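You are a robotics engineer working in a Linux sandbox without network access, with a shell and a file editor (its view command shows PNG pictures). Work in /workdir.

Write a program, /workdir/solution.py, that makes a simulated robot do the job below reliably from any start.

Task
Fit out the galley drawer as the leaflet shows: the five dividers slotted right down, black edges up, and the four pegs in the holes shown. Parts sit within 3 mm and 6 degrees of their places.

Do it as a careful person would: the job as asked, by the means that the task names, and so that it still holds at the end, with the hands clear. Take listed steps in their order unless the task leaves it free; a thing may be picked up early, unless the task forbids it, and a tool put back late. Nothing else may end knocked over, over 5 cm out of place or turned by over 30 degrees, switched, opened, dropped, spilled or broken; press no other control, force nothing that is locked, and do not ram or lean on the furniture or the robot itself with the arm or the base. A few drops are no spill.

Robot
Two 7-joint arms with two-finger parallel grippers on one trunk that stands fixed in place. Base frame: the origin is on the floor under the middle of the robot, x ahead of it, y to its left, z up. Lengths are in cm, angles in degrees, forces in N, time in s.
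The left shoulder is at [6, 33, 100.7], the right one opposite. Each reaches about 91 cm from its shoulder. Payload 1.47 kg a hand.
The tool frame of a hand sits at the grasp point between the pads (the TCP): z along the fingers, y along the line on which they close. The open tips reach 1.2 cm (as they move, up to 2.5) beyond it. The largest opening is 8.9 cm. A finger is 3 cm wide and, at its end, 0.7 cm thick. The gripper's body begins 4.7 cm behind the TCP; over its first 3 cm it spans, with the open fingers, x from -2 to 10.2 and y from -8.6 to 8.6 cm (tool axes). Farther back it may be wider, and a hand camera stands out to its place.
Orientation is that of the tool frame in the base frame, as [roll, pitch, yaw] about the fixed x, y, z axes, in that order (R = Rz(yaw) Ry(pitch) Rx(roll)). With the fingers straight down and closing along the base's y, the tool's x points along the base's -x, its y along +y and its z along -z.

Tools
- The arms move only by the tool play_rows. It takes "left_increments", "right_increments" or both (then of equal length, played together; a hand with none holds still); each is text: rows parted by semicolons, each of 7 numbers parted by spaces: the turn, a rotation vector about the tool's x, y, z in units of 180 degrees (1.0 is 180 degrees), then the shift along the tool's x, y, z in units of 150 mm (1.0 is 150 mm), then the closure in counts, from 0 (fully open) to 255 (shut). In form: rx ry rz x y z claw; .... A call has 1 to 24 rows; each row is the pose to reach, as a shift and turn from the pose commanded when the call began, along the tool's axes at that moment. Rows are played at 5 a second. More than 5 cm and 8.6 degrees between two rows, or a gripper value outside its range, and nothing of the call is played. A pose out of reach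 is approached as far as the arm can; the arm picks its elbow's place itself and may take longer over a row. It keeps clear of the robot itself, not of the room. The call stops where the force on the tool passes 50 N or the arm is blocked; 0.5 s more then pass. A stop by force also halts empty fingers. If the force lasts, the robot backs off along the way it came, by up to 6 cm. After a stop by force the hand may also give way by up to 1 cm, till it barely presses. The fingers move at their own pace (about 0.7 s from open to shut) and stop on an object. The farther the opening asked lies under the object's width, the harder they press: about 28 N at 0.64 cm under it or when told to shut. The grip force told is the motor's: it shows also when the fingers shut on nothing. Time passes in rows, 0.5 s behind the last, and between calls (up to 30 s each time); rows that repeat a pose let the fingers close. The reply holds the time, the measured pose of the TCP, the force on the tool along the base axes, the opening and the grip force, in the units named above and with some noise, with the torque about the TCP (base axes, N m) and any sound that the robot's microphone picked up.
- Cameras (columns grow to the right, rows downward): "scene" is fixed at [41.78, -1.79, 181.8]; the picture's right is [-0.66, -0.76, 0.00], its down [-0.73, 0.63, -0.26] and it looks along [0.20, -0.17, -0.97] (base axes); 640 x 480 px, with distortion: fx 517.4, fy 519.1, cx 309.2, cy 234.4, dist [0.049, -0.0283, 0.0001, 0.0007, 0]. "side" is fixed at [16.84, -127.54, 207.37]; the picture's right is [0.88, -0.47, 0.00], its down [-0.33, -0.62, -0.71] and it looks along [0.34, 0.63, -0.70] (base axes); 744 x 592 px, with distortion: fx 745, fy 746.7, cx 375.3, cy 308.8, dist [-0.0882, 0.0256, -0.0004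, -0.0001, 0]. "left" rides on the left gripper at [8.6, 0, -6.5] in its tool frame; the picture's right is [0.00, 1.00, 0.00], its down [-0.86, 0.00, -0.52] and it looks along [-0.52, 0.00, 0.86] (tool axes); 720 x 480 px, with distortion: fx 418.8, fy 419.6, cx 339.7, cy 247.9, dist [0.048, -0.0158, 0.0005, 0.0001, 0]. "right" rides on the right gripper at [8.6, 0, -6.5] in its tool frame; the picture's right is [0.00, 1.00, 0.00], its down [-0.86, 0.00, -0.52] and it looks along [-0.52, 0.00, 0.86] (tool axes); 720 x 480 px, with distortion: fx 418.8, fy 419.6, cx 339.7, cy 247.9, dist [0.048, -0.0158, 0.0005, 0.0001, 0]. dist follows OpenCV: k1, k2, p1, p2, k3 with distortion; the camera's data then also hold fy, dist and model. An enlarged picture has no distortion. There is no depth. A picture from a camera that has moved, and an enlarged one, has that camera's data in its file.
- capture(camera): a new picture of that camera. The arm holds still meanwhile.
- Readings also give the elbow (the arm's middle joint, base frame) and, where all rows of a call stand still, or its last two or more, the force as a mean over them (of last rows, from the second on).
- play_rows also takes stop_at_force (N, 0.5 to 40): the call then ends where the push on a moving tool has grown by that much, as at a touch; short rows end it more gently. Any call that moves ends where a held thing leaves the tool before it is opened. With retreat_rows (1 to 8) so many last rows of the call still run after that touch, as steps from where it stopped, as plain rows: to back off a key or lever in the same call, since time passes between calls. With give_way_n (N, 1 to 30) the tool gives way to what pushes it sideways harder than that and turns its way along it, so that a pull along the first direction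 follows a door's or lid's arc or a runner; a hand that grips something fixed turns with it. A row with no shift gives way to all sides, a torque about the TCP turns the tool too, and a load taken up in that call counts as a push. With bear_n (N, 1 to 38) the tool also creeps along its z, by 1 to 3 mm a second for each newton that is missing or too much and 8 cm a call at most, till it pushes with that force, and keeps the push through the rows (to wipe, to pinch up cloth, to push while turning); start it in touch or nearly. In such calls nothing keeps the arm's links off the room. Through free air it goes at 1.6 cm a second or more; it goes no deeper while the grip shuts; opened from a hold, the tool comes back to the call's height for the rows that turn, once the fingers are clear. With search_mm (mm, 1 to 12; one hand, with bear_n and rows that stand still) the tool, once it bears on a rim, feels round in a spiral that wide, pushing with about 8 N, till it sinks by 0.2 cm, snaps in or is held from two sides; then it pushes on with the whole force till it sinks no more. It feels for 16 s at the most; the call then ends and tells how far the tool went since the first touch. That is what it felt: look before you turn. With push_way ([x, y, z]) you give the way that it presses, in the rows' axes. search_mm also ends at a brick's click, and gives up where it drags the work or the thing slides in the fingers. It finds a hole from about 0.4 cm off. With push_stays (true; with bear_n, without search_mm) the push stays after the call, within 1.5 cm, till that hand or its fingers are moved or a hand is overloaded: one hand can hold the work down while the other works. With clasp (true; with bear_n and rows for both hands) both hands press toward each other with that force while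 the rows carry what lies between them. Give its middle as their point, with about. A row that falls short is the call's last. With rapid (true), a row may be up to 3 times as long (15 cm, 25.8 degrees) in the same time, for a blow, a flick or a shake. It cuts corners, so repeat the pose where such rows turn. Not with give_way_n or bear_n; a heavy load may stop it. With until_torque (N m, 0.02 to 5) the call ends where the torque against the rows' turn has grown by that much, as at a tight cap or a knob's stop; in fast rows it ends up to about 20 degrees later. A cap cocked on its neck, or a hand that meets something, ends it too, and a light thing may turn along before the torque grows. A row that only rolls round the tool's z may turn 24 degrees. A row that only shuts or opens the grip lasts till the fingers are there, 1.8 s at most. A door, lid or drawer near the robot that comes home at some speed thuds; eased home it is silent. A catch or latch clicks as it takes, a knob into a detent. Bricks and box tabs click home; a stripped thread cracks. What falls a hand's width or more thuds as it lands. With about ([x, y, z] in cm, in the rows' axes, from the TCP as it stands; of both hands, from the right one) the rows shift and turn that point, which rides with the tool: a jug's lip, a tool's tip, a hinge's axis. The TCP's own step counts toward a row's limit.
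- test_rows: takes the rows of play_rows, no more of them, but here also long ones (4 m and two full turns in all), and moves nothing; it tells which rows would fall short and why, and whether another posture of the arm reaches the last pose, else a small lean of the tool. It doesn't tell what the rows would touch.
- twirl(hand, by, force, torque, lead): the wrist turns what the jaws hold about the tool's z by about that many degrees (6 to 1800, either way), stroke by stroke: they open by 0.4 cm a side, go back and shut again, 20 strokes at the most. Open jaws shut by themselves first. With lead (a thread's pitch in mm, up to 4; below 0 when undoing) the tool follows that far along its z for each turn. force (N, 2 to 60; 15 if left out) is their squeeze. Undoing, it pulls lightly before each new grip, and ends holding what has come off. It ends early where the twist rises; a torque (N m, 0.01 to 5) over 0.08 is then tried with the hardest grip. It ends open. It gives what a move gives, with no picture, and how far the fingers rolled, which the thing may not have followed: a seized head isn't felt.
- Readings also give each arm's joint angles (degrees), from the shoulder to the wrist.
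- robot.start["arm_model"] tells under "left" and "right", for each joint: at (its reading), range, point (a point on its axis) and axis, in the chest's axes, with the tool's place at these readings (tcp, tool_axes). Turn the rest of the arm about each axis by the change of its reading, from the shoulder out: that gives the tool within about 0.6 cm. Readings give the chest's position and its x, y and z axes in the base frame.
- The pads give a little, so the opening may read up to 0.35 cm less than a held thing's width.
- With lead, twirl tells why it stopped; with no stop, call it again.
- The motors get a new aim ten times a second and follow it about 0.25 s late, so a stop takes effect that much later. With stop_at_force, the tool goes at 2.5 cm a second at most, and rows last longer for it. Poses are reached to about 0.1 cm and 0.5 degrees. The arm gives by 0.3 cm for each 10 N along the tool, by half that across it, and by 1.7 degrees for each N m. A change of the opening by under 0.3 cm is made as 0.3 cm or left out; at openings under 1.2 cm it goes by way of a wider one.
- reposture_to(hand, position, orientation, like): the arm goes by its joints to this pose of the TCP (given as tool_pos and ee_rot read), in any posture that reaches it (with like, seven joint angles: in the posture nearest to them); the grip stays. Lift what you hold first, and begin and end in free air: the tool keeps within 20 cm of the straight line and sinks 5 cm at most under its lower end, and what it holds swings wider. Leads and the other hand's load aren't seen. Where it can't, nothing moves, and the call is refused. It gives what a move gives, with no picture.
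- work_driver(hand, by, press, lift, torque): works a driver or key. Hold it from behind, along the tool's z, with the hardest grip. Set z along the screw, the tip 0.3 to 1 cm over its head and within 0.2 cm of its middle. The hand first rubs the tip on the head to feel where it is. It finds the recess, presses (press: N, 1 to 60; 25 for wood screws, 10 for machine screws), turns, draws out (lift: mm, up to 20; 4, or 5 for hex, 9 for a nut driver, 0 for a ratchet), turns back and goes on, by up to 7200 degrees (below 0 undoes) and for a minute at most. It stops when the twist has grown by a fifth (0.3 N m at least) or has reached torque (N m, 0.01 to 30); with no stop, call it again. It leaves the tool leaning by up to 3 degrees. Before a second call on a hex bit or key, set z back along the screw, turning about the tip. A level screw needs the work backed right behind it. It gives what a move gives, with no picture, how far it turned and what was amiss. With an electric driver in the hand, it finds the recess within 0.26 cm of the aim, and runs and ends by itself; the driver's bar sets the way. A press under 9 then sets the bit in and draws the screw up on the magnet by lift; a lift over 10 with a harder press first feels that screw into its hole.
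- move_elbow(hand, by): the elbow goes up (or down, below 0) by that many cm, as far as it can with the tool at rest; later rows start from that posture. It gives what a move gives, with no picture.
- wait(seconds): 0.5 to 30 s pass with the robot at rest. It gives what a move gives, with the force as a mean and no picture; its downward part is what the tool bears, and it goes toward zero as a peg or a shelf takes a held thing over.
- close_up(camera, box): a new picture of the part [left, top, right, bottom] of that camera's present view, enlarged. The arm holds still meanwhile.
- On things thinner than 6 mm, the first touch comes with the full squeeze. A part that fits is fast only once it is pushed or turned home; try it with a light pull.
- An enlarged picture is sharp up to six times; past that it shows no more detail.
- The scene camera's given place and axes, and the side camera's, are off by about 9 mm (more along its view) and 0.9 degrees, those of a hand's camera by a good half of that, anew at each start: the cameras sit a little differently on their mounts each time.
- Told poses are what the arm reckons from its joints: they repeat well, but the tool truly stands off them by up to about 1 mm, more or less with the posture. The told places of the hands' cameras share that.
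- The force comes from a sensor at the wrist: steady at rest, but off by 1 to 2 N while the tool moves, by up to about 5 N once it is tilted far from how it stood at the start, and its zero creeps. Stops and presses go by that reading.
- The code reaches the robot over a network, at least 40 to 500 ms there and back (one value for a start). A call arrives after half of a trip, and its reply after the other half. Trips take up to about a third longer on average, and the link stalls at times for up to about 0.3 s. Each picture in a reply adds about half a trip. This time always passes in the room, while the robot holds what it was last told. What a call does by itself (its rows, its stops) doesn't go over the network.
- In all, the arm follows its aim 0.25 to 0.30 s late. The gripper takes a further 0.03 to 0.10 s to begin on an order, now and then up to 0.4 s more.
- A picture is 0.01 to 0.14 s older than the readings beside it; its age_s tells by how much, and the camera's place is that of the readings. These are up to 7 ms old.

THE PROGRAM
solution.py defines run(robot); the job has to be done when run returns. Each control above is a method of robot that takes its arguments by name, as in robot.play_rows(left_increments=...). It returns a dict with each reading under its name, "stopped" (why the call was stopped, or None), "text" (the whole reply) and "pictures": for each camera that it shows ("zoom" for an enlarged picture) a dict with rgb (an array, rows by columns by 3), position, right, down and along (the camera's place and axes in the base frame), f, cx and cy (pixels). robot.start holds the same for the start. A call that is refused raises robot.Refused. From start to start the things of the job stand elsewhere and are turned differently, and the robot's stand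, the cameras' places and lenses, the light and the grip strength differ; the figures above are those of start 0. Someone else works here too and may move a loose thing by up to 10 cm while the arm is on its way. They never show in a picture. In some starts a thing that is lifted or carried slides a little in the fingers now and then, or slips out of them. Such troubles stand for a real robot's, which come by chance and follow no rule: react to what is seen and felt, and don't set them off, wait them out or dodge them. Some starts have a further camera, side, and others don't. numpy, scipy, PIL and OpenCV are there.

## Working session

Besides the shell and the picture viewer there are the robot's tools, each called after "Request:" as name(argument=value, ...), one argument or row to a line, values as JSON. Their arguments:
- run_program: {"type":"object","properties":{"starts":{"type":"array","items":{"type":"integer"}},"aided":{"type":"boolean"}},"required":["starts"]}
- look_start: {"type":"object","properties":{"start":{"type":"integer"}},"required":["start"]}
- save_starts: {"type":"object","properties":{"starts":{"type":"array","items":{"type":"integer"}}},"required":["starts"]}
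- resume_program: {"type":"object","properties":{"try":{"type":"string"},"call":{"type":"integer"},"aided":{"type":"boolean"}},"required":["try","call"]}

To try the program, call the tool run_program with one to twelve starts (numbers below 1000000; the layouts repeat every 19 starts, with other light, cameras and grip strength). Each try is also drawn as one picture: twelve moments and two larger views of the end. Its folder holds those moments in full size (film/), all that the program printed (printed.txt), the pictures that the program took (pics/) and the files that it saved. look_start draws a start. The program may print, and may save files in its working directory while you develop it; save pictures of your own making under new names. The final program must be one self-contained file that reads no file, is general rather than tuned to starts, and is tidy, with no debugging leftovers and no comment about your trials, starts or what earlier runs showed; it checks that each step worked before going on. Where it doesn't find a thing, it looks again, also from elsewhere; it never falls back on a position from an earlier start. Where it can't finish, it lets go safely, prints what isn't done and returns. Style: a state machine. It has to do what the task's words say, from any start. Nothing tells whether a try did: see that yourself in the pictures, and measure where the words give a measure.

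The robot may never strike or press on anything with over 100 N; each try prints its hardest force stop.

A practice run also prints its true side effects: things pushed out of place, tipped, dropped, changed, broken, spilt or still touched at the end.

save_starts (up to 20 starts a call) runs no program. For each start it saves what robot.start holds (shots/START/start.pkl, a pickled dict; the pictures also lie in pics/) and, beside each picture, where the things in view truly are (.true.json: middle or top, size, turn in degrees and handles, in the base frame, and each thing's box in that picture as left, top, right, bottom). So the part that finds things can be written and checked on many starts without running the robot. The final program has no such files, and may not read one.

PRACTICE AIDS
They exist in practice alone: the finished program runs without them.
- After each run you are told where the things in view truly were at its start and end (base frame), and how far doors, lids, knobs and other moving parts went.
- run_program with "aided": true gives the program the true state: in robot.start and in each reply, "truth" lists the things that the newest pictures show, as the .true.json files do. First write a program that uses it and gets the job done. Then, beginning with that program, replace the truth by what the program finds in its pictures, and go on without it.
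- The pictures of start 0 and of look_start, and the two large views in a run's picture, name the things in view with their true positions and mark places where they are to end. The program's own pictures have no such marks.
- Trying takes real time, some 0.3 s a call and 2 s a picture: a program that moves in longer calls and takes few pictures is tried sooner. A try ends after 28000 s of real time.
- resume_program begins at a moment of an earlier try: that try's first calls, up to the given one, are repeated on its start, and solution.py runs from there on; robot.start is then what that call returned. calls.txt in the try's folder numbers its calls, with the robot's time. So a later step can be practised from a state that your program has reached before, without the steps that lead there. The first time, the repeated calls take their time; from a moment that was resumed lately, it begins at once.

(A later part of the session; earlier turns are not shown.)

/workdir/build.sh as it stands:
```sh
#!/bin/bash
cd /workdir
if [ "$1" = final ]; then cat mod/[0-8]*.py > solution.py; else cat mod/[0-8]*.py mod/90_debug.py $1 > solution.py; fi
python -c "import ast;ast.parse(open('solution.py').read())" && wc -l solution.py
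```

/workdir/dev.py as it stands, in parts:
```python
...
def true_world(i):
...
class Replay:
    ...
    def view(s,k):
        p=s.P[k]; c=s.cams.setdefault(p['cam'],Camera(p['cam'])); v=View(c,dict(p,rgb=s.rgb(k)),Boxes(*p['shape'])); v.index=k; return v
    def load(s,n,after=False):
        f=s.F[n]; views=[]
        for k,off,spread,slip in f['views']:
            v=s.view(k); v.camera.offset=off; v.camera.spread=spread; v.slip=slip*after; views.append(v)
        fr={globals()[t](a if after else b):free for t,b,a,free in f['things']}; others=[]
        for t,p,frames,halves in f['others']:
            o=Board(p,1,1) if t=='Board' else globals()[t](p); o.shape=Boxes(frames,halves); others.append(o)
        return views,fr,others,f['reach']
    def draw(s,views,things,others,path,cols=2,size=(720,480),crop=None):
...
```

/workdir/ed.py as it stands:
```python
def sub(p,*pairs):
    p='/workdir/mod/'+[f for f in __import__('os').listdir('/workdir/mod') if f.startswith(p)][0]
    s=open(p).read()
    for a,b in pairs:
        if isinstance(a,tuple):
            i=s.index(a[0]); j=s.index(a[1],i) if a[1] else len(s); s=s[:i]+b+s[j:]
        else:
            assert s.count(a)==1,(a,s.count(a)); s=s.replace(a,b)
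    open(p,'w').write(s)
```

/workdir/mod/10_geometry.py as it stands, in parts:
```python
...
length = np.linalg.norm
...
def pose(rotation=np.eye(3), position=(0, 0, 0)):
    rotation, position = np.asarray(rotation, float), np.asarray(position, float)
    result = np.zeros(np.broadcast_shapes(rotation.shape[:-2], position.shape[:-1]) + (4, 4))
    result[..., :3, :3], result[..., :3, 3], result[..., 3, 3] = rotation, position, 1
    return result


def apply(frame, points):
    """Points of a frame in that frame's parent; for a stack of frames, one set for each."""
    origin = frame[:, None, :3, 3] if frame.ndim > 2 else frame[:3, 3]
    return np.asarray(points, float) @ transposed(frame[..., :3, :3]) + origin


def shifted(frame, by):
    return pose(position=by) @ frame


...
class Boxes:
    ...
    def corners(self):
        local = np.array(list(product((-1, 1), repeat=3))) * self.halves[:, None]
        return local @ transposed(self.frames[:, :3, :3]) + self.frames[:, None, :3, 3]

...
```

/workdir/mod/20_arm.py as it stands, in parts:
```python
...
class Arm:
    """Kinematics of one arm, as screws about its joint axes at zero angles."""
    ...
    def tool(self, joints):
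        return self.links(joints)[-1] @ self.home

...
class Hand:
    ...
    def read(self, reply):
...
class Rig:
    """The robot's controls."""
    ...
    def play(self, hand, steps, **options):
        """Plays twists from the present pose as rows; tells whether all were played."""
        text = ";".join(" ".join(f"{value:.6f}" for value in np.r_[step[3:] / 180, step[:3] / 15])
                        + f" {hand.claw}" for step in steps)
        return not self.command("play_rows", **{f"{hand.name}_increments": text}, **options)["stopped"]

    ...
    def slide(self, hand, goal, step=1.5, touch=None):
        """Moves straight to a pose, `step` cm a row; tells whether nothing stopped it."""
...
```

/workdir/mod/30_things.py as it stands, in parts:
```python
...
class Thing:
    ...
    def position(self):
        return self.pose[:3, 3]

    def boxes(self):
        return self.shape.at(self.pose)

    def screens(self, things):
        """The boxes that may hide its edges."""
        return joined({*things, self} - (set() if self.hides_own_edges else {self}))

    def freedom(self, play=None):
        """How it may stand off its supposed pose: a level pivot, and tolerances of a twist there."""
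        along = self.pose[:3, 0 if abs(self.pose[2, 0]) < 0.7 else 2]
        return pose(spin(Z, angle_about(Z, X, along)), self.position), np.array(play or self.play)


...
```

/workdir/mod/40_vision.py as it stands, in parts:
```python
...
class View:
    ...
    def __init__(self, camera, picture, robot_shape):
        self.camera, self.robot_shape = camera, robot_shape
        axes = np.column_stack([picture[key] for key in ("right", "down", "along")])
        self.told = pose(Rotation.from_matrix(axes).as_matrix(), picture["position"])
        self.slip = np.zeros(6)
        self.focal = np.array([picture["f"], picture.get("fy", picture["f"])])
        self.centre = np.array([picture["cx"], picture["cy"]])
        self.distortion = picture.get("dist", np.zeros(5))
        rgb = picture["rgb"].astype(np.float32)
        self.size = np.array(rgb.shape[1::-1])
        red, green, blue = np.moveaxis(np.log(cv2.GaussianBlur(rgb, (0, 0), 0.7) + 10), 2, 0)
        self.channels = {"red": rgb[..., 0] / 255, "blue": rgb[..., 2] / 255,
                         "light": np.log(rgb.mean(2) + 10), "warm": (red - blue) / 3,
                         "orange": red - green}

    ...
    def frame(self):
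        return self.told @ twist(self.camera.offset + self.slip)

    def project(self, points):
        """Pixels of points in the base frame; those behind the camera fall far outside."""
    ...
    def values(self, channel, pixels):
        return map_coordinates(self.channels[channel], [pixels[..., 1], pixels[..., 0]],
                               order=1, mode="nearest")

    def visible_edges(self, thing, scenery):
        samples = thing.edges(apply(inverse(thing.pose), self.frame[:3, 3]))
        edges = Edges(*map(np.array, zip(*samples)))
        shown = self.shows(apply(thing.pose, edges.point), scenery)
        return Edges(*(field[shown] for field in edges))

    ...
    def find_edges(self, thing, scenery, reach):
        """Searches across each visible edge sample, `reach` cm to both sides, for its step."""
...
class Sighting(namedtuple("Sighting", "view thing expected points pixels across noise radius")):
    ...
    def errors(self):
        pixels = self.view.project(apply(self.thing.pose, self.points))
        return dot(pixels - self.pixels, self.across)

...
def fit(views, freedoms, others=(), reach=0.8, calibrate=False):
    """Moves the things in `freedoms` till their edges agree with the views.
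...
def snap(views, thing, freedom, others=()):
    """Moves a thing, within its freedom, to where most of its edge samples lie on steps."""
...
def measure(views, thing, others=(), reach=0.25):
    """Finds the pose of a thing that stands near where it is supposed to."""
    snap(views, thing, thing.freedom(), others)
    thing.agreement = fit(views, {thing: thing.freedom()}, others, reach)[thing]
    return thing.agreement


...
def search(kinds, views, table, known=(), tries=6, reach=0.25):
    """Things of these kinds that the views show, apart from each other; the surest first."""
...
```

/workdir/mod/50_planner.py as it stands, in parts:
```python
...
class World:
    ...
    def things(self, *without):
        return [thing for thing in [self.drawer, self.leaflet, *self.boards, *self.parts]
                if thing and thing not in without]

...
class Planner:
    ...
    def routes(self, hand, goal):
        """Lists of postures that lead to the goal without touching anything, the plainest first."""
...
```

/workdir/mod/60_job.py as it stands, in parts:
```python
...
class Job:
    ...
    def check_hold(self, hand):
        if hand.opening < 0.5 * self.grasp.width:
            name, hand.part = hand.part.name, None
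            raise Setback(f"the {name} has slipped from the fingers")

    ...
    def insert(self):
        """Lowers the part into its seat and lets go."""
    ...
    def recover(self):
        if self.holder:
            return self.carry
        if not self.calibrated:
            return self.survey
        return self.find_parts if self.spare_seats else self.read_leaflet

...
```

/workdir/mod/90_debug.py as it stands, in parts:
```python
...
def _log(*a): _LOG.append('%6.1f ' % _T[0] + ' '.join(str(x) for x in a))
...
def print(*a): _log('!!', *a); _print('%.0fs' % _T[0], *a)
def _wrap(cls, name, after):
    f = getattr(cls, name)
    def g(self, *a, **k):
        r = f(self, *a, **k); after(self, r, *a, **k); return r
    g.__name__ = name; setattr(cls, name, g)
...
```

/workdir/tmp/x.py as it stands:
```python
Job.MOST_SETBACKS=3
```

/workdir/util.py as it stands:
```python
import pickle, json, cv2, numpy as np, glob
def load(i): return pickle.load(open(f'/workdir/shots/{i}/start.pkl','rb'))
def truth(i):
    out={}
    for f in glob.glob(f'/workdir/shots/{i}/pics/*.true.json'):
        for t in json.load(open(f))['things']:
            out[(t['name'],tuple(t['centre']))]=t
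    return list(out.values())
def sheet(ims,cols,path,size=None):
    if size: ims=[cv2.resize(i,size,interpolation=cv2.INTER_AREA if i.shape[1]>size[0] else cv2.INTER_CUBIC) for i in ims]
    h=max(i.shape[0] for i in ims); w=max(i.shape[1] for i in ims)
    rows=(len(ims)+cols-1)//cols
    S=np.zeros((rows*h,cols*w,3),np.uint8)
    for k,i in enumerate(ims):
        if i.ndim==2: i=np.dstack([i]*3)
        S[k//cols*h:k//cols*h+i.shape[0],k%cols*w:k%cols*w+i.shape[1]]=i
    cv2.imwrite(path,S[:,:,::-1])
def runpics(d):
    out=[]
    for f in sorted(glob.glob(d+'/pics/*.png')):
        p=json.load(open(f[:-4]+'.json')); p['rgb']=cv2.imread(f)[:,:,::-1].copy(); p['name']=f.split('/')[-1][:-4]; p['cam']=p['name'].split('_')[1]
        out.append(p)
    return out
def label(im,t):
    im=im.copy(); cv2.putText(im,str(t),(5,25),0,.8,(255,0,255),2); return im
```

```bash
cd /workdir && sed -i 's/self.centre = np.array(\[picture\["cx"\], picture\["cy"\]\])/self.centre = np.array([picture["cx"], picture["cy"]]) - 0.5/' mod/40_vision.py && cat >> dev.py <<'EOF'
    def recal(s):
        views,fr,others,reach=s.load(0,True); d=list(fr)[0]
        for c in s.cams.values(): c.spread=np.diag(c.tolerance**2)
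        fit(views,{d:d.freedom((2,2,.25,.05,.05,5))},reach=.3,calibrate=True); return d
EOF
cat > tmp/a1.py <<'EOF'
exec(open('/workdir/dev.py').read())
import time
for st,sets in ((16,[range(18,23),range(77,86)]),(1,[range(18,23)])):
    R=Replay(8,st); d=R.recal(); s,w=true_world(st); print(d.position-w.drawer.position)
    for ks in sets:
        views=[R.view(k) for k in ks]; known=[w.drawer,w.leaflet]
        for kinds in ((Cross,Comb),(Peg,)):
            t=time.time(); f=search(kinds,views,74,known,10)
            print(ks,'%.1fs'%(time.time()-t),*['%s%s %.2f/%d/%d'%(t.name[:3],(t.position-min(w.parts,key=lambda p:length(p.position-t.position)).position).round(1),*t.agreement) for t in f])
            known=known+f
        if ks[0]==18 and st==16:
            for t in f: print(t.position,t.pose[:3,2])
            t=f[0]; 
            for v in views: v.slip=np.zeros(6)
            measure(views,t,known); print([v.slip for v in views])
            R.draw(views,[t],[],'tmp/a.png',3,(400,400),t.boxes().corners()[0])
EOF
python tmp/a1.py
```

```text
[-0.03  0.06  0.03]
range(18, 23) 3.6s com[ 0.1  0.  -0. ] 0.98/220/4 cro[ 0.   0.1 -0. ] 0.97/198/3 cro[-0.   0.1 -0. ] 0.97/198/3 com[ 0.1  0.1 -0. ] 0.91/204/4 cro[ 0.   0.1 -0. ] 0.94/191/3 com[ 3.9 37.3  0. ] 0.57/17/1
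range(18, 23) 2.8s peg[ 0.1 -0.1 -0.2] 0.93/205/4 peg[ 0.4 -0.1 -0.3] 0.87/219/4 peg[ 0.1 -0.  -0.1] 0.78/169/4 peg[0.1 0.2 0.4] 0.67/170/4
[ 62.4  -52.38  77.28] [-0.  0.  1.]
[ 78.76 -48.93  77.21] [ 0. -0.  1.]
[ 57.38 -52.75  77.37] [ 0. -0.  1.]
[ 57.01 -47.87  77.92] [ 0.01 -0.01  1.  ]
[array([-0.21,  0.03, -0.02, -0.01,  0.07,  0.18]), array([ 0.02,  0.03,  0.05, -0.03, -0.02,  0.02]), array([0., 0., 0., 0., 0., 0.]), array([-0.  , -0.01, -0.09, -0.03,  0.03,  0.02]), array([-0.03, -0.05, -0.03,  0.08, -0.05, -0.05])]
range(77, 86) 6.2s com[ 0.   0.  -0.1] 1.00/318/6 com[ 0.1  0.  -0.1] 0.93/317/7 com[-2.6  1.3 -0. ] 0.59/162/3
range(77, 86) 3.8s peg[ 0.3 -0.1 -0.3] 0.89/335/6 peg[ 0.1 -0.1 -0.2] 0.91/257/5 peg[ 0.1 -0.  -0.1] 0.80/223/5 peg[0.1 0.2 0.4] 0.72/225/5
[-0.01 -0.01 -0.02]
range(18, 23) 3.7s com[ 0.1  0.1 -0. ] 0.98/198/4 com[ 0.1  0.1 -0.1] 0.93/196/4 cro[ 0.1  0.  -0. ] 0.93/189/3 cro[ 0.1  0.  -0. ] 0.93/189/3 cro[ 0.1 -0.  -0. ] 0.93/189/3
range(18, 23) 2.4s peg[ 0.1 -0.   0. ] 0.83/207/4 peg[-0.   0.   0.4] 0.69/166/4 peg[ 0.1 -0.1  0.5] 0.70/100/2 peg[-16.7  -2.8   0.8] 0.68/41/1
```

```bash
cd /workdir && python - <<'EOF'
import sys; sys.path.insert(0,'/workdir')
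from ed import sub
sub('60',
('''found = search(kinds, views, world.table, known, 10)
''','''found = [part for part in search(kinds, views, world.table, known, 12)
                         if part.agreement.views > 1]
'''),
('''        if not fit(views, {part: part.freedom()}, self.world.things())[part].good:
''','''        if not measure(views, part, self.world.things()).good:
'''),
('''        freedoms[part] = pad, np.array([1.5, 0.08, 1.5, 0.5, 15, 0.5])
        agreement = fit(views, freedoms, self.world.things(), 1.0)
''','''        freedoms[part] = pad, np.array([1.2, 0.05, 0.8, 0.3, 10, 0.3])
        snap(views, part, freedoms[part], self.world.things())
        agreement = fit(views, freedoms, self.world.things(), 0.25)
'''),
('''part: part.freedom((0.5, 3))},
                        self.world.things(), 0.6)[part]''','''part: part.freedom((0.2, 0.2, 0.3, 1, 1, 0.5))},
                        self.world.things(), 0.2)[part]'''))
EOF
./build.sh tmp/x.py
```

```text
1844 solution.py
```

Request:
run_program(
  starts=[16,1],
)

```text
start 16: the program ran to its end; ended at 566 s after 328 calls; force stops 0; side effects: galley peg1 is still touched; picture: runs/009_start16/film.png
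truly, at the start (base frame, cm): galley drawer middle [68.1, -7.8, 77.9], turned -93.0 degrees; cross divider middle [73.1, 29.3, 76.9], turned 19.0 degrees; cross divider middle [74.8, 24.6, 76.9], turned 19.0 degrees; cross divider middle [76.5, 19.9, 76.9], turned 19.0 degrees; comb divider middle [71.0, -31.8, 76.9], turned 0.0 degrees; comb divider middle [71.1, -36.8, 76.9], turned 0.0 degrees; bowl peg middle [57.3, -52.7, 77.5], turned -171.0 degrees; bowl peg middle [56.9, -48.1, 77.5], turned -91.0 degrees; bowl peg middle [62.3, -52.3, 77.5], turned -108.0 degrees; bowl peg middle [78.4, -48.8, 77.5], turned -90.0 degrees; parts board middle [71.1, -37.3, 74.9], turned -90.0 degrees
truly, at the end (base frame, cm): galley drawer middle [68.1, -7.8, 77.9], turned -93.0 degrees; cross divider middle [68.6, -17.8, 78.1], turned -3.0 degrees; cross divider middle [68.9, -11.9, 78.1], turned -3.0 degrees; cross divider middle [69.3, -5.9, 78.1], turned -3.0 degrees; comb divider middle [65.2, -14.1, 78.1], turned -93.0 degrees; comb divider middle [72.4, -14.4, 78.1], turned -93.0 degrees; bowl peg middle [57.3, -52.7, 77.5], turned -171.0 degrees; bowl peg middle [34.4, -43.0, 98.6], turned -38.0 degrees; bowl peg middle [73.5, -1.6, 78.1], turned -50.0 degrees; bowl peg middle [73.9, 5.4, 78.1], turned 28.0 degrees; parts board middle [71.1, -37.3, 74.9], turned -90.0 degrees
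435s insert: the peg is not seen in the fingers
447s insert: the peg is not seen in the fingers
562s carry: no clear way for the right arm
566s Not done: peg at (-13.5, -4) in the drawer
566s Not done: peg at (-6.5, -4) in the drawer
END t=566 cpu=59 setbacks=3 open=2

start 1: the program ran to its end; ended at 592 s after 349 calls; force stops 0; side effects: none; picture: runs/009_start1/film.png
truly, at the start (base frame, cm): galley drawer middle [71.5, 12.1, 77.9], turned -90.0 degrees; cross divider middle [73.5, 47.4, 76.9], turned -12.0 degrees; cross divider middle [72.5, 42.5, 76.9], turned -12.0 degrees; cross divider middle [71.4, 37.7, 76.9], turned -12.0 degrees; comb divider middle [72.0, -13.0, 76.9], turned 0.0 degrees; comb divider middle [72.0, -18.0, 76.9], turned 0.0 degrees; bowl peg middle [56.3, -18.9, 77.5], turned -137.0 degrees; bowl peg middle [70.1, -33.2, 77.5], turned -102.0 degrees; bowl peg middle [66.0, -31.8, 77.5], turned -90.0 degrees; bowl peg middle [88.8, -24.5, 77.5], turned 8.0 degrees
truly, at the end (base frame, cm): galley drawer middle [63.6, 10.4, 77.9], turned -90.0 degrees; cross divider middle [64.7, 12.4, 78.1], turned 0.0 degrees; cross divider middle [64.7, 6.4, 78.1], turned 0.0 degrees; cross divider middle [64.7, 0.4, 78.1], turned 0.0 degrees; comb divider middle [68.3, 4.0, 78.1], turned -90.0 degrees; comb divider middle [61.1, 4.0, 78.1], turned -90.0 degrees; bowl peg middle [68.6, 23.9, 78.1], turned 171.0 degrees; bowl peg middle [58.1, 21.0, 76.6], turned -41.0 degrees; bowl peg middle [68.6, 16.9, 78.1], turned -30.0 degrees; bowl peg middle [88.8, -24.5, 77.5], turned 8.0 degrees; parts board middle [72.5, 42.5, 74.9], turned -102.0 degrees; parts board middle [72.0, -18.5, 74.9], turned -90.0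 degrees
588s insert: the peg touched something over the drawer
588s carry: the peg has slipped from the fingers
591s find_parts: no clear way for the right arm
591s no clear way for the right arm
591s Not done: peg at (-13.5, -4) in the drawer
591s Not done: peg at (-6.5, -4) in the drawer
END t=591 cpu=63 setbacks=3 open=2
```

```bash
cd /workdir && for s in 16 1; do grep -v "repose.*True" runs/009_start$s/log.txt | cut -c1-230 | awk '/STATE pick.*peg/{f=1} f' | grep -v "fit.*drawe [^ ]* d=[^a-z]*$" | sed 's/  */ /g' | tail -$([ $s = 16 ] && echo 62 || echo 26); echo; done
```

```text
 404.0 fit#30 [82, 83, 84] peg 0.87/123/3 d=[-0.08 0.03 0.13 0.44 -0.17 -0. ]
 406.1 slide right True to [ 72.91 -45.6 84.36] err [0.07 0. 0.01] rot 0.52 F [ 0.3 0. -0.2] w 4.0 slack 19.4
 410.4 slide right True to [ 77.55 -48.27 79.86] err [-0.07 -0.04 -0.04] rot 0.28 F [0.2 0. 0. ] w 4.0 slack 13.9
 411.8 grip right 0 -> 1.96 [0.2 0.1 0. ]
 415.5 slide right True to [ 77.5 -48.3 87.04] err [-0.07 -0.05 -0.04] rot 0.14 F [ 0.1 -0.1 -0.2] w 1.96 slack 14.7
 415.5 STATE carry
 422.8 STATE insert
 428.6 fit#32 [85, 86, 87, 88] drawe 0.94/343/4 d=[ 0.02 -0. -0. -0. -0. -0.01] peg 0.55/82/3 d=[-0.04 0.01 0.15 0.94 0.5 0.02]
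 434.0 slide right True to [73.82 4.31 82.27] err [-0.02 0.07 -0.06] rot 0.41 F [0.5 0.7 1.3] w 1.96 slack 2.8
 435.2 fit#34 [89, 90, 91, 92] drawe 0.96/299/4 d=[ 0. -0. 0. -0. -0. -0.] peg 0.52/65/2 d=[-0. -0.05 0.02 -0.34 -0.12 0. ]
 435.2 !! insert: the peg is not seen in the fingers
 435.2 STATE recover
 435.2 STATE carry
 441.5 STATE insert
 447.4 fit#36 [93, 94, 95, 96] drawe 0.93/339/4 d=[-0. -0. -0. 0. -0. -0.] peg 0.53/76/2 d=[-0.01 0. 0.05 1.35 0.2 0.02]
 447.4 !! insert: the peg is not seen in the fingers
 447.4 STATE recover
 447.4 STATE carry
 452.8 STATE insert
 458.6 fit#38 [97, 98, 99, 100] drawe 0.92/339/4 d=[ 0. -0. -0. 0. -0. -0.01] peg 0.56/80/2 d=[-0.01 0.02 0.06 1.43 0.2 0.02]
 463.9 slide right True to [73.83 4.31 82.27] err [-0.07 -0.02 0.01] rot 0.20 F [1. 1.1 1.6] w 1.96 slack 2.9
 466.8 slide right True to [73.76 4.29 80.18] err [0.03 0.04 0.27] rot 0.41 F [-0.4 2.5 5.1] w 1.96 slack 2.8
 468.3 grip right 3.0 -> 2.96 [0.6 1.1 1.2]
 472.0 slide right True to [73.47 -0.98 84.99] err [-0.03 -0.02 -0.21] rot 0.49 F [1. 0.7 1. ] w 2.96 slack 4.6
 473.2 fit#40 [101, 102, 103, 104] drawe 0.96/450/4 d=[ 0. -0. 0. 0. -0. -0.] peg 0.74/162/4 d=[ 0.04 -0.05 0.12 0.52 0.22 -0. ]
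 481.5 STATE choose
 481.5 STATE pick right peg at (-6.5, 4) in the drawer cost 1.9 tool [-0.48 0. 3.72] [ 0.34 -0. -0.94]
 483.8 grip right 4.0 -> 4.04 [0.3 0.3 0.1]
 487.2 fit#41 [105, 106, 107] peg 0.89/117/2 d=[-0.05 0.03 0.01 0.32 0.15 -0. ]
 489.3 slide right True to [ 59.48 -52.2 87.88] err [0.02 0.03 0.02] rot 0.13 F [0.2 0.3 0.4] w 4.04 slack 22.3
 493.7 slide right True to [ 61.85 -52.21 81.29] err [-0.07 -0.01 -0.04] rot 0.22 F [0.1 0.4 0.6] w 4.04 slack 20.9
 494.8 grip right 0 -> 2.0 [0.2 0.2 0.6]
 498.5 slide right True to [ 61.77 -52.18 88.46] err [ 0. 0.01 -0.01] rot 0.00 F [0.4 0.1 0. ] w 2.0 slack 20.1
 498.5 STATE carry
 502.4 STATE insert
 508.2 fit#43 [108, 109, 110, 111] drawe 0.89/488/4 d=[ 0.01 -0. -0. 0. -0. -0.01] peg 0.63/89/2 d=[-0.02 -0.03 0.03 1.13 -0.75 -0. ]
 514.3 slide right True to [73.22 -1.91 84.03] err [-0.01 0.03 -0.1 ] rot 0.40 F [0.5 0.6 0.8] w 2.0 slack 4.8
 517.2 slide right True to [73.21 -1.88 81.83] err [0.05 0.06 0.86] rot 0.36 F [-2.4 -1.2 10. ] w 2.0 slack 5.0
 518.5 slide right True to [73.21 -1.88 83.93] err [-0.09 -0.03 -0.86] rot 0.55 F [0.6 0.6 0.6] w 2.0 slack 4.8
 519.7 fit#45 [112, 113, 114, 115] drawe 0.92/372/4 d=[ 0.02 -0.01 -0. 0. -0. 0.01] peg 0.63/83/3 d=[-0.05 -0.02 0.05 0.64 -0.49 -0. ]
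 523.0 slide right True to [73.23 -1.93 84. ] err [ 0.04 0.03 -0.05] rot 0.23 F [0.4 0.4 0.6] w 2.0 slack 4.6
 526.0 slide right True to [73.27 -1.9 81.85] err [-0.03 -0.02 -0.01] rot 0.10 F [0.4 0.2 0.7] w 2.0 slack 4.7
 527.1 grip right 3.0 -> 2.96 [0.3 0.3 0.8]
 530.6 slide right True to [72.01 -3.84 88.45] err [-0.02 -0.08 0.01] rot 0.10 F [0.4 0.4 0.9] w 2.96 slack 5.9
 531.8 fit#47 [116, 117, 118, 119] drawe 0.90/452/4 d=[-0. -0. -0. 0. -0. -0.01] peg 0.68/123/3 d=[-0. 0.02 0.22 0.12 0.65 0. ]
 540.0 STATE choose
 540.0 STATE pick right peg at (-13.5, -4) in the drawer cost 2.0 tool [-1.08 0. 2.41] [ 0.77 -0. -0.64]
 542.0 grip right 4.0 -> 4.04 [0.5 0.3 0.4]
 547.1 fit#48 [120, 121, 122] peg 0.75/104/3 d=[ 0. -0.06 -0.03 0.12 0.32 0. ]
 549.2 slide right True to [ 53.73 -42.5 84.39] err [-0.05 -0.07 0.04] rot 0.28 F [ 0.6 -0.2 -0.4] w 4.04 slack 33.4
 553.6 slide right True to [ 56.4 -47.13 79.87] err [ 0.04 0. -0.01] rot 0.33 F [ 0.3 0. -0.3] w 4.04 slack 30.3
 554.7 grip right 0 -> 1.96 [ 0.3 -0.2 -0.3]
 558.5 slide right True to [ 56.43 -47.13 87.05] err [ 0. -0.01 -0.03] rot 0.00 F [ 0.4 -0.2 -0.5] w 1.96 slack 30.9
 558.5 STATE carry
 559.8 repose right False [ 55. -47. 92.] dq 216 w 1.96
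 559.8 repose right False [ 55. -47. 92.] dq 206 w 1.96
 559.8 repose right False [ 55. -47. 92.] dq 210 w 1.96
 562.1 repose right False [ 54. -47. 97.] dq 200 w 1.96
 562.1 !! carry: no clear way for the right arm
 562.1 STATE finish
 565.6 !! Not done: peg at (-13.5, -4) in the drawer
 565.6 !! Not done: peg at (-6.5, -4) in the drawer

 545.1 slide right True to [66.31 12.71 88.22] err [-0.03 0.01 -0.06] rot 0.10 F [ 0.4 -1. 0.1] w 2.97 slack 8.2
 546.3 fit#49 [121, 122, 123, 124] drawe 0.94/549/4 d=[ 0. -0. -0. -0. -0. 0.] peg 0.85/114/3 d=[-0.06 0.02 0.2 0.76 0.16 -0. ]
 554.4 STATE choose
 554.4 STATE pick right peg at (-13.5, -4) in the drawer cost 1.9 tool [-1.08 0. 2.41] [ 0.77 -0. -0.64]
 556.5 grip right 4.0 -> 3.96 [ 0.4 -0.3 -0.1]
 560.6 fit#50 [125, 126, 127] peg 0.91/133/3 d=[-0.18 0.03 0.2 0.23 -0.04 -0. ]
 562.7 slide right True to [ 63.54 -33.17 84.65] err [ 0.12 0.01 -0.08] rot 0.36 F [ 1. -0.4 0.5] w 3.96 slack 30.4
 567.1 slide right True to [ 68.9 -33.19 80.15] err [ 0. -0.04 0.05] rot 0.19 F [ 0.9 -0.5 0.9] w 3.96 slack 24.4
 568.4 grip right 0 -> 1.95 [ 0.9 -0.5 0.8]
 572.1 slide right True to [ 68.9 -33.25 87.42] err [-0.09 -0.02 0.02] rot 0.00 F [ 0.6 -0.7 0.4] w 1.95 slack 25.7
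 572.1 STATE carry
 577.3 STATE insert
 583.5 fit#52 [128, 129, 130, 131] drawe 0.91/347/4 d=[-0. -0.01 -0. 0. 0. -0. ] peg 0.60/50/3 d=[ 0. -0. -0.01 0.63 0.21 -0. ]
 587.5 STOP play_rows stopped in row 9 (right hand): the held thing left the tool; the commanded pose is now the measured one
 587.5 slide right False to [60.68 22.61 82.97] err [-0.05 0.08 1.5 ] rot 0.17 F [ 0.5 -0.7 0.8] w 0.0 slack 5.7
 587.5 !! insert: the peg touched something over the drawer
 587.5 STATE recover
 587.5 STATE carry
 587.5 !! carry: the peg has slipped from the fingers
 587.5 STATE recover
 587.5 STATE find_parts
 591.4 !! find_parts: no clear way for the right arm
 591.4 STATE finish
 591.4 !! no clear way for the right arm
 591.4 !! Not done: peg at (-13.5, -4) in the drawer
 591.4 !! Not done: peg at (-6.5, -4) in the drawer
```

```bash
cd /workdir && cat > tmp/a1.py <<'EOF'
exec(open('/workdir/dev.py').read())
ims=[]
for st,n in ((16,34),(16,43),(1,52)):
    R=Replay(9,st); views,fr,others,reach=R.load(n,True); t=[t for t in fr if type(t) is Peg][0]
    for v in views:
        rgb=R.rgb(v.index); x,y=v.project(t.position[None])[0].astype(int); h=int(v.focal[0]*5.5/length(v.frame[:3,3]-t.position)); sc=360/(2*h)
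        M=np.array([[sc,0,-(x-h)*sc+.5*sc-.5],[0,sc,-(y-h)*sc+.5*sc-.5]]); b=cv2.warpAffine(rgb,M,(360,360),flags=cv2.INTER_CUBIC)
        e=v.visible_edges(t,t.screens([*fr,*others])); s=v.find_edges(t,t.screens([*fr,*others]),.06); ok=s.points[abs(s.errors())<2*s.noise]
        for P,col in ((e.point,(255,0,255)),(ok,(0,255,255))):
            for q in v.project(apply(t.pose,P)): cv2.circle(b,tuple((M@np.r_[q,1]).round().astype(int).tolist()),2,col,-1)
        ims.append(label(b,'%s %d/%d'%(v.camera.name,len(ok),len(e.point))))
sheet(ims,4,'tmp/a.png')
EOF
python tmp/a1.py
```

```text
(no output)
```

View /workdir/tmp/a.png

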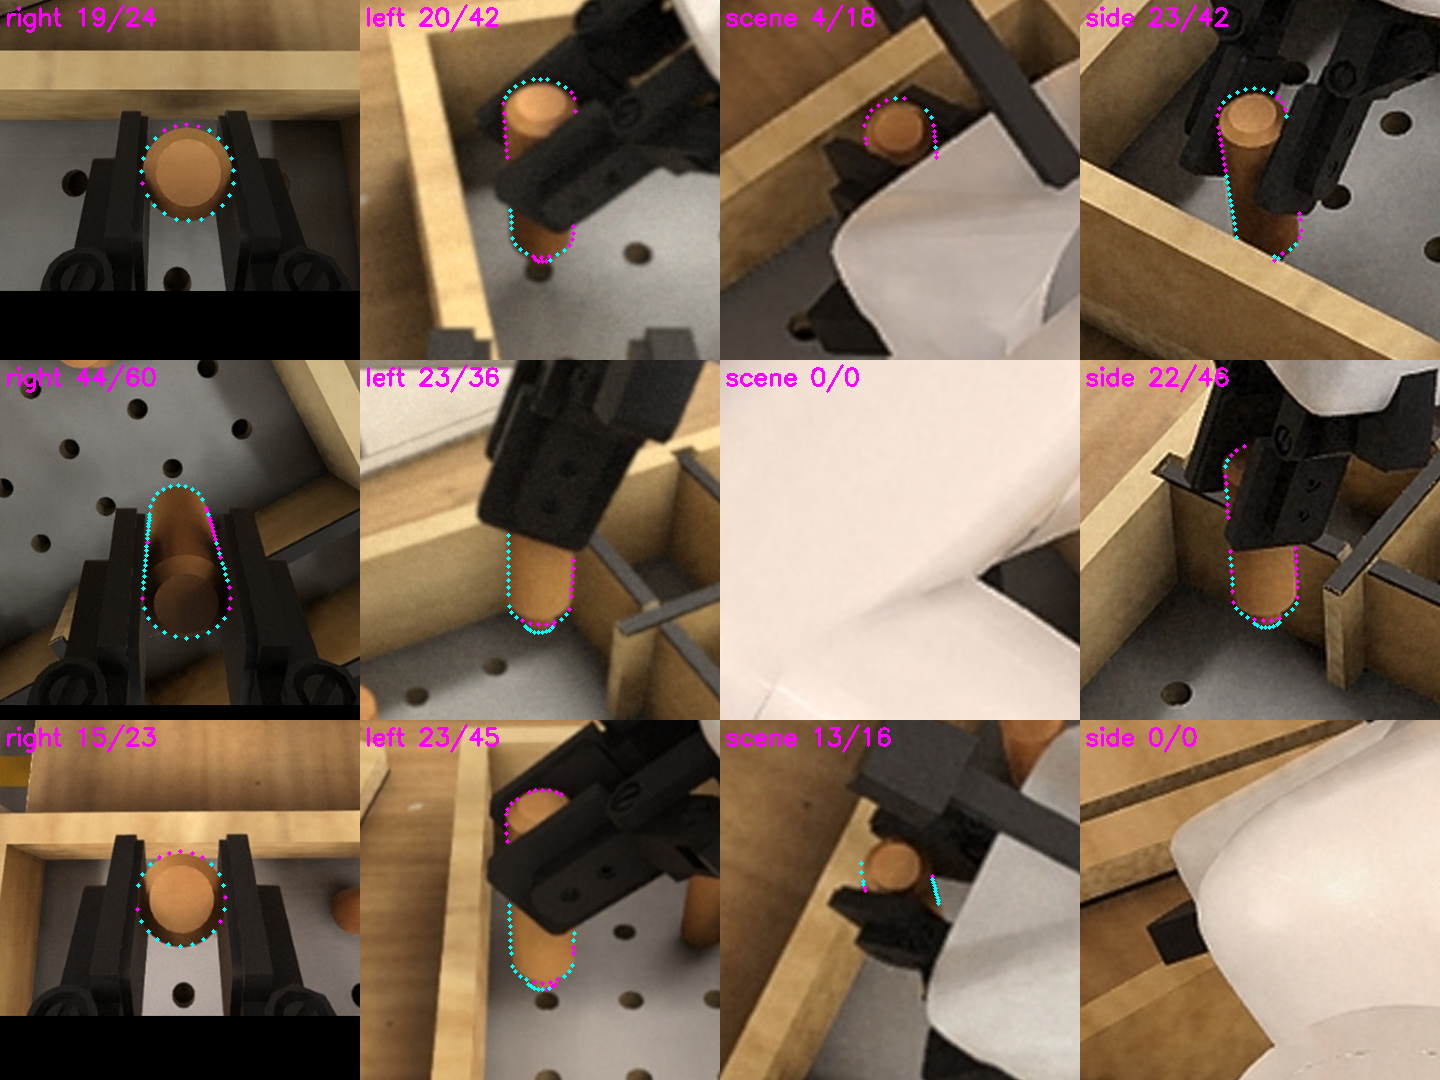

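```bash
cd /workdir && tail -12 runs/009_start16/calls.txt | cut -c1-330; echo; tail -7 runs/009_start1/calls.txt | cut -c1-250; python - <<'EOF'
exec(open('/workdir/dev.py').read())
s=load(16); print(Arm(s,'right').range.T, Arm(s,'left').range.T)
EOF
```

```text
313 545.9 s reposture_to
314 547.1 s wait
315 547.3 s capture
316 547.7 s close_up
317 548.0 s close_up
318 549.2 s play_rows
319 553.6 s play_rows
320 554.7 s play_rows
321 558.5 s play_rows
322 559.8 s reposture_to
323 562.1 s reposture_to
324 565.6 s reposture_to

343 583.5 s wait
344 583.7 s capture
345 584.0 s capture
346 584.3 s close_up
347 584.6 s close_up
348 587.5 s play_rows
349 591.4 s reposture_to
[[-175. -116. -175.   -3. -175.  -95. -175.]
 [ 175.  118.  175.  181.  175.  178.  175.]] [[-175. -116. -175.   -3. -175.  -95. -175.]
 [ 175.  118.  175.  181.  175.  178.  175.]]
```

View /workdir/runs/009_start1/film.png

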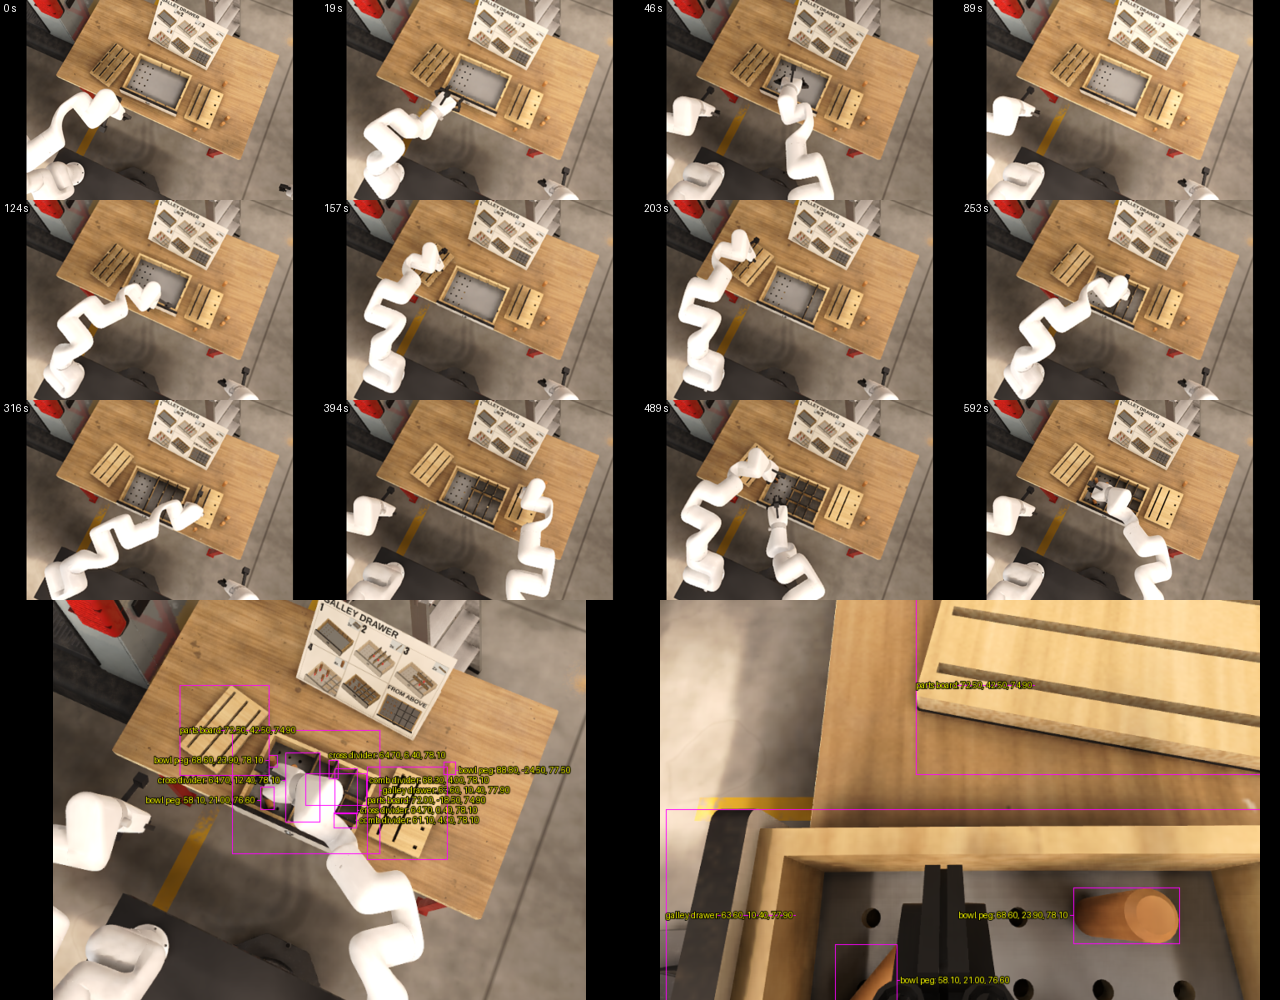

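```bash
cd /workdir && python - <<'EOF'
import sys; sys.path.insert(0,'/workdir')
from ed import sub
sub('40',('''"orange": red - green}''','''"orange": red - green, "rust": (rgb[..., 0] - 1.2 * rgb[..., 1]) / 128}'''),
('"warm": 0.05, "orange": 0.08}','"warm": 0.05, "rust": 0.08}'))
sub('30',('-out, "orange", 0.3)','-out, "rust", 0.3)'),('-np.sum(normals, 0), "orange"))','-np.sum(normals, 0), "rust"))'))
EOF
cat > tmp/a3.py <<'EOF'
exec(open('/workdir/dev.py').read())
for st in (16,1):
    R=Replay(9,st)
    for n,f in enumerate(R.F):
        if any(t[0]=='Peg' for t in f['things']):
            views,fr,others,reach=R.load(n,False); t=[t for t in fr if type(t) is Peg][0]; old=[x[2] for x in f['things'] if x[0]=='Peg'][0]
            if len(fr)==1 or fr[t][1][1]<.1: snap(views,t,fr[t],others)
            a=fit(views,fr,others,reach)[t]
            print(st,n,'%.2f/%d/%d'%a,apply(t.pose,-3.5*Z)-apply(old,-3.5*Z),t.pose[:3,2])
EOF
python tmp/a3.py
```

```text
16 30 0.93/131/3 [-0.01 -0.    0.06] [-0.  0.  1.]
16 32 0.73/106/4 [-0.   -0.14 -0.17] [ 0.01 -0.    1.  ]
16 34 0.74/91/3 [ 0.01  0.07 -0.15] [0.   0.02 1.  ]
16 36 0.76/106/4 [ 0.01 -0.07 -0.14] [0.   0.01 1.  ]
16 38 0.76/107/4 [-0.   -0.1  -0.14] [0.   0.01 1.  ]
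16 40 0.93/203/4 [ 0.   -0.02 -0.07] [-0. -0.  1.]
16 41 0.92/122/2 [ 0.  -0.  -0.1] [ 0. -0.  1.]
16 43 0.62/89/3 [-0.01 -0.01  0.07] [-0.   -0.01  1.  ]
16 45 0.65/87/3 [0.01 0.01 0.21] [0.01 0.02 1.  ]
16 47 0.87/156/3 [ 0.05 -0.02 -0.11] [ 0. -0.  1.]
16 48 0.93/127/3 [-0.01  0.04  0.1 ] [-0. -0.  1.]
1 40 0.95/72/2 [-0.02  0.   -0.21] [ 0. -0.  1.]
1 42 0.72/145/4 [ 0.02  0.06 -0.08] [-0.   -0.01  1.  ]
1 44 0.92/221/4 [ 0.01  0.01 -0.06] [-0.   -0.01  1.  ]
1 45 0.89/67/2 [ 0.07 -0.04 -0.34] [-0. -0.  1.]
1 47 0.71/74/2 [-0.01  0.01  0.08] [-0.01  0.    1.  ]
1 49 0.93/124/3 [ 0.04 -0.02 -0.13] [-0. -0.  1.]
1 50 0.89/131/3 [ 0.13 -0.01 -0.15] [-0.01  0.    1.  ]
1 52 0.78/67/3 [ 0.   -0.01  0.02] [ 0.01 -0.01  1.  ]
```

```bash
cd /workdir && python - <<'EOF'
import sys; sys.path.insert(0,'/workdir')
from ed import sub
sub('20',('''    def repose(self''','''    def feel_down(self, hand, force):
        """Presses down, and feels round for the opening if the part stands on its rim."""
        self.play(hand, [np.zeros(6)] * 3, bear_n=force, search_mm=4,
                  push_way=(-hand.tool[2, :3]).tolist())

    def repose(self'''))
sub('60',('''            proud = part.position[2] - goal[2, 3]
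            if proud < 0.2:
                break
''','''            if hand.opening > 0.3 and part.position[2] - goal[2, 3] > 0.2:
                self.rig.feel_down(hand, 12)
            self.check_hold(hand)
            if part.position[2] - goal[2, 3] < 0.2:
                break
'''),
('islice(self.planner.routes(hand, goal), 3)','islice(self.planner.routes(hand, goal), 20)'),
('''    def recover(self):
''','''    def recover(self):
        for hand in self.hands.values():
            if hand.tool[0, 3] > 45 and hand.tool[2, 3] < self.world.table + 12:
                self.rig.slide(hand, shifted(hand.tool, 6 * Z), 0.5, touch=10)
'''))
sub('90',("_wrap(Rig, 'command', _cmd)","""_wrap(Rig, 'command', _cmd)
_c0 = Rig.command
def _c1(self, control, **k):
    try: r = _c0(self, control, **k)
    except self.robot.Refused as e:
        _log('   REFUSED', control, e, self.hands[k['hand']].joints.round() if 'hand' in k else '', np.round(k.get('like', 0))); raise
    if 'search_mm' in k: _log('   FEEL', r['text'][:260].replace(chr(10), ' | '), [h.tool[:3, 3] for h in self.hands.values()])
    return r
Rig.command = _c1"""))
EOF
echo 'Job.MOST_SETBACKS=4' > tmp/x.py; ./build.sh tmp/x.py
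```

```text
1862 solution.py
```

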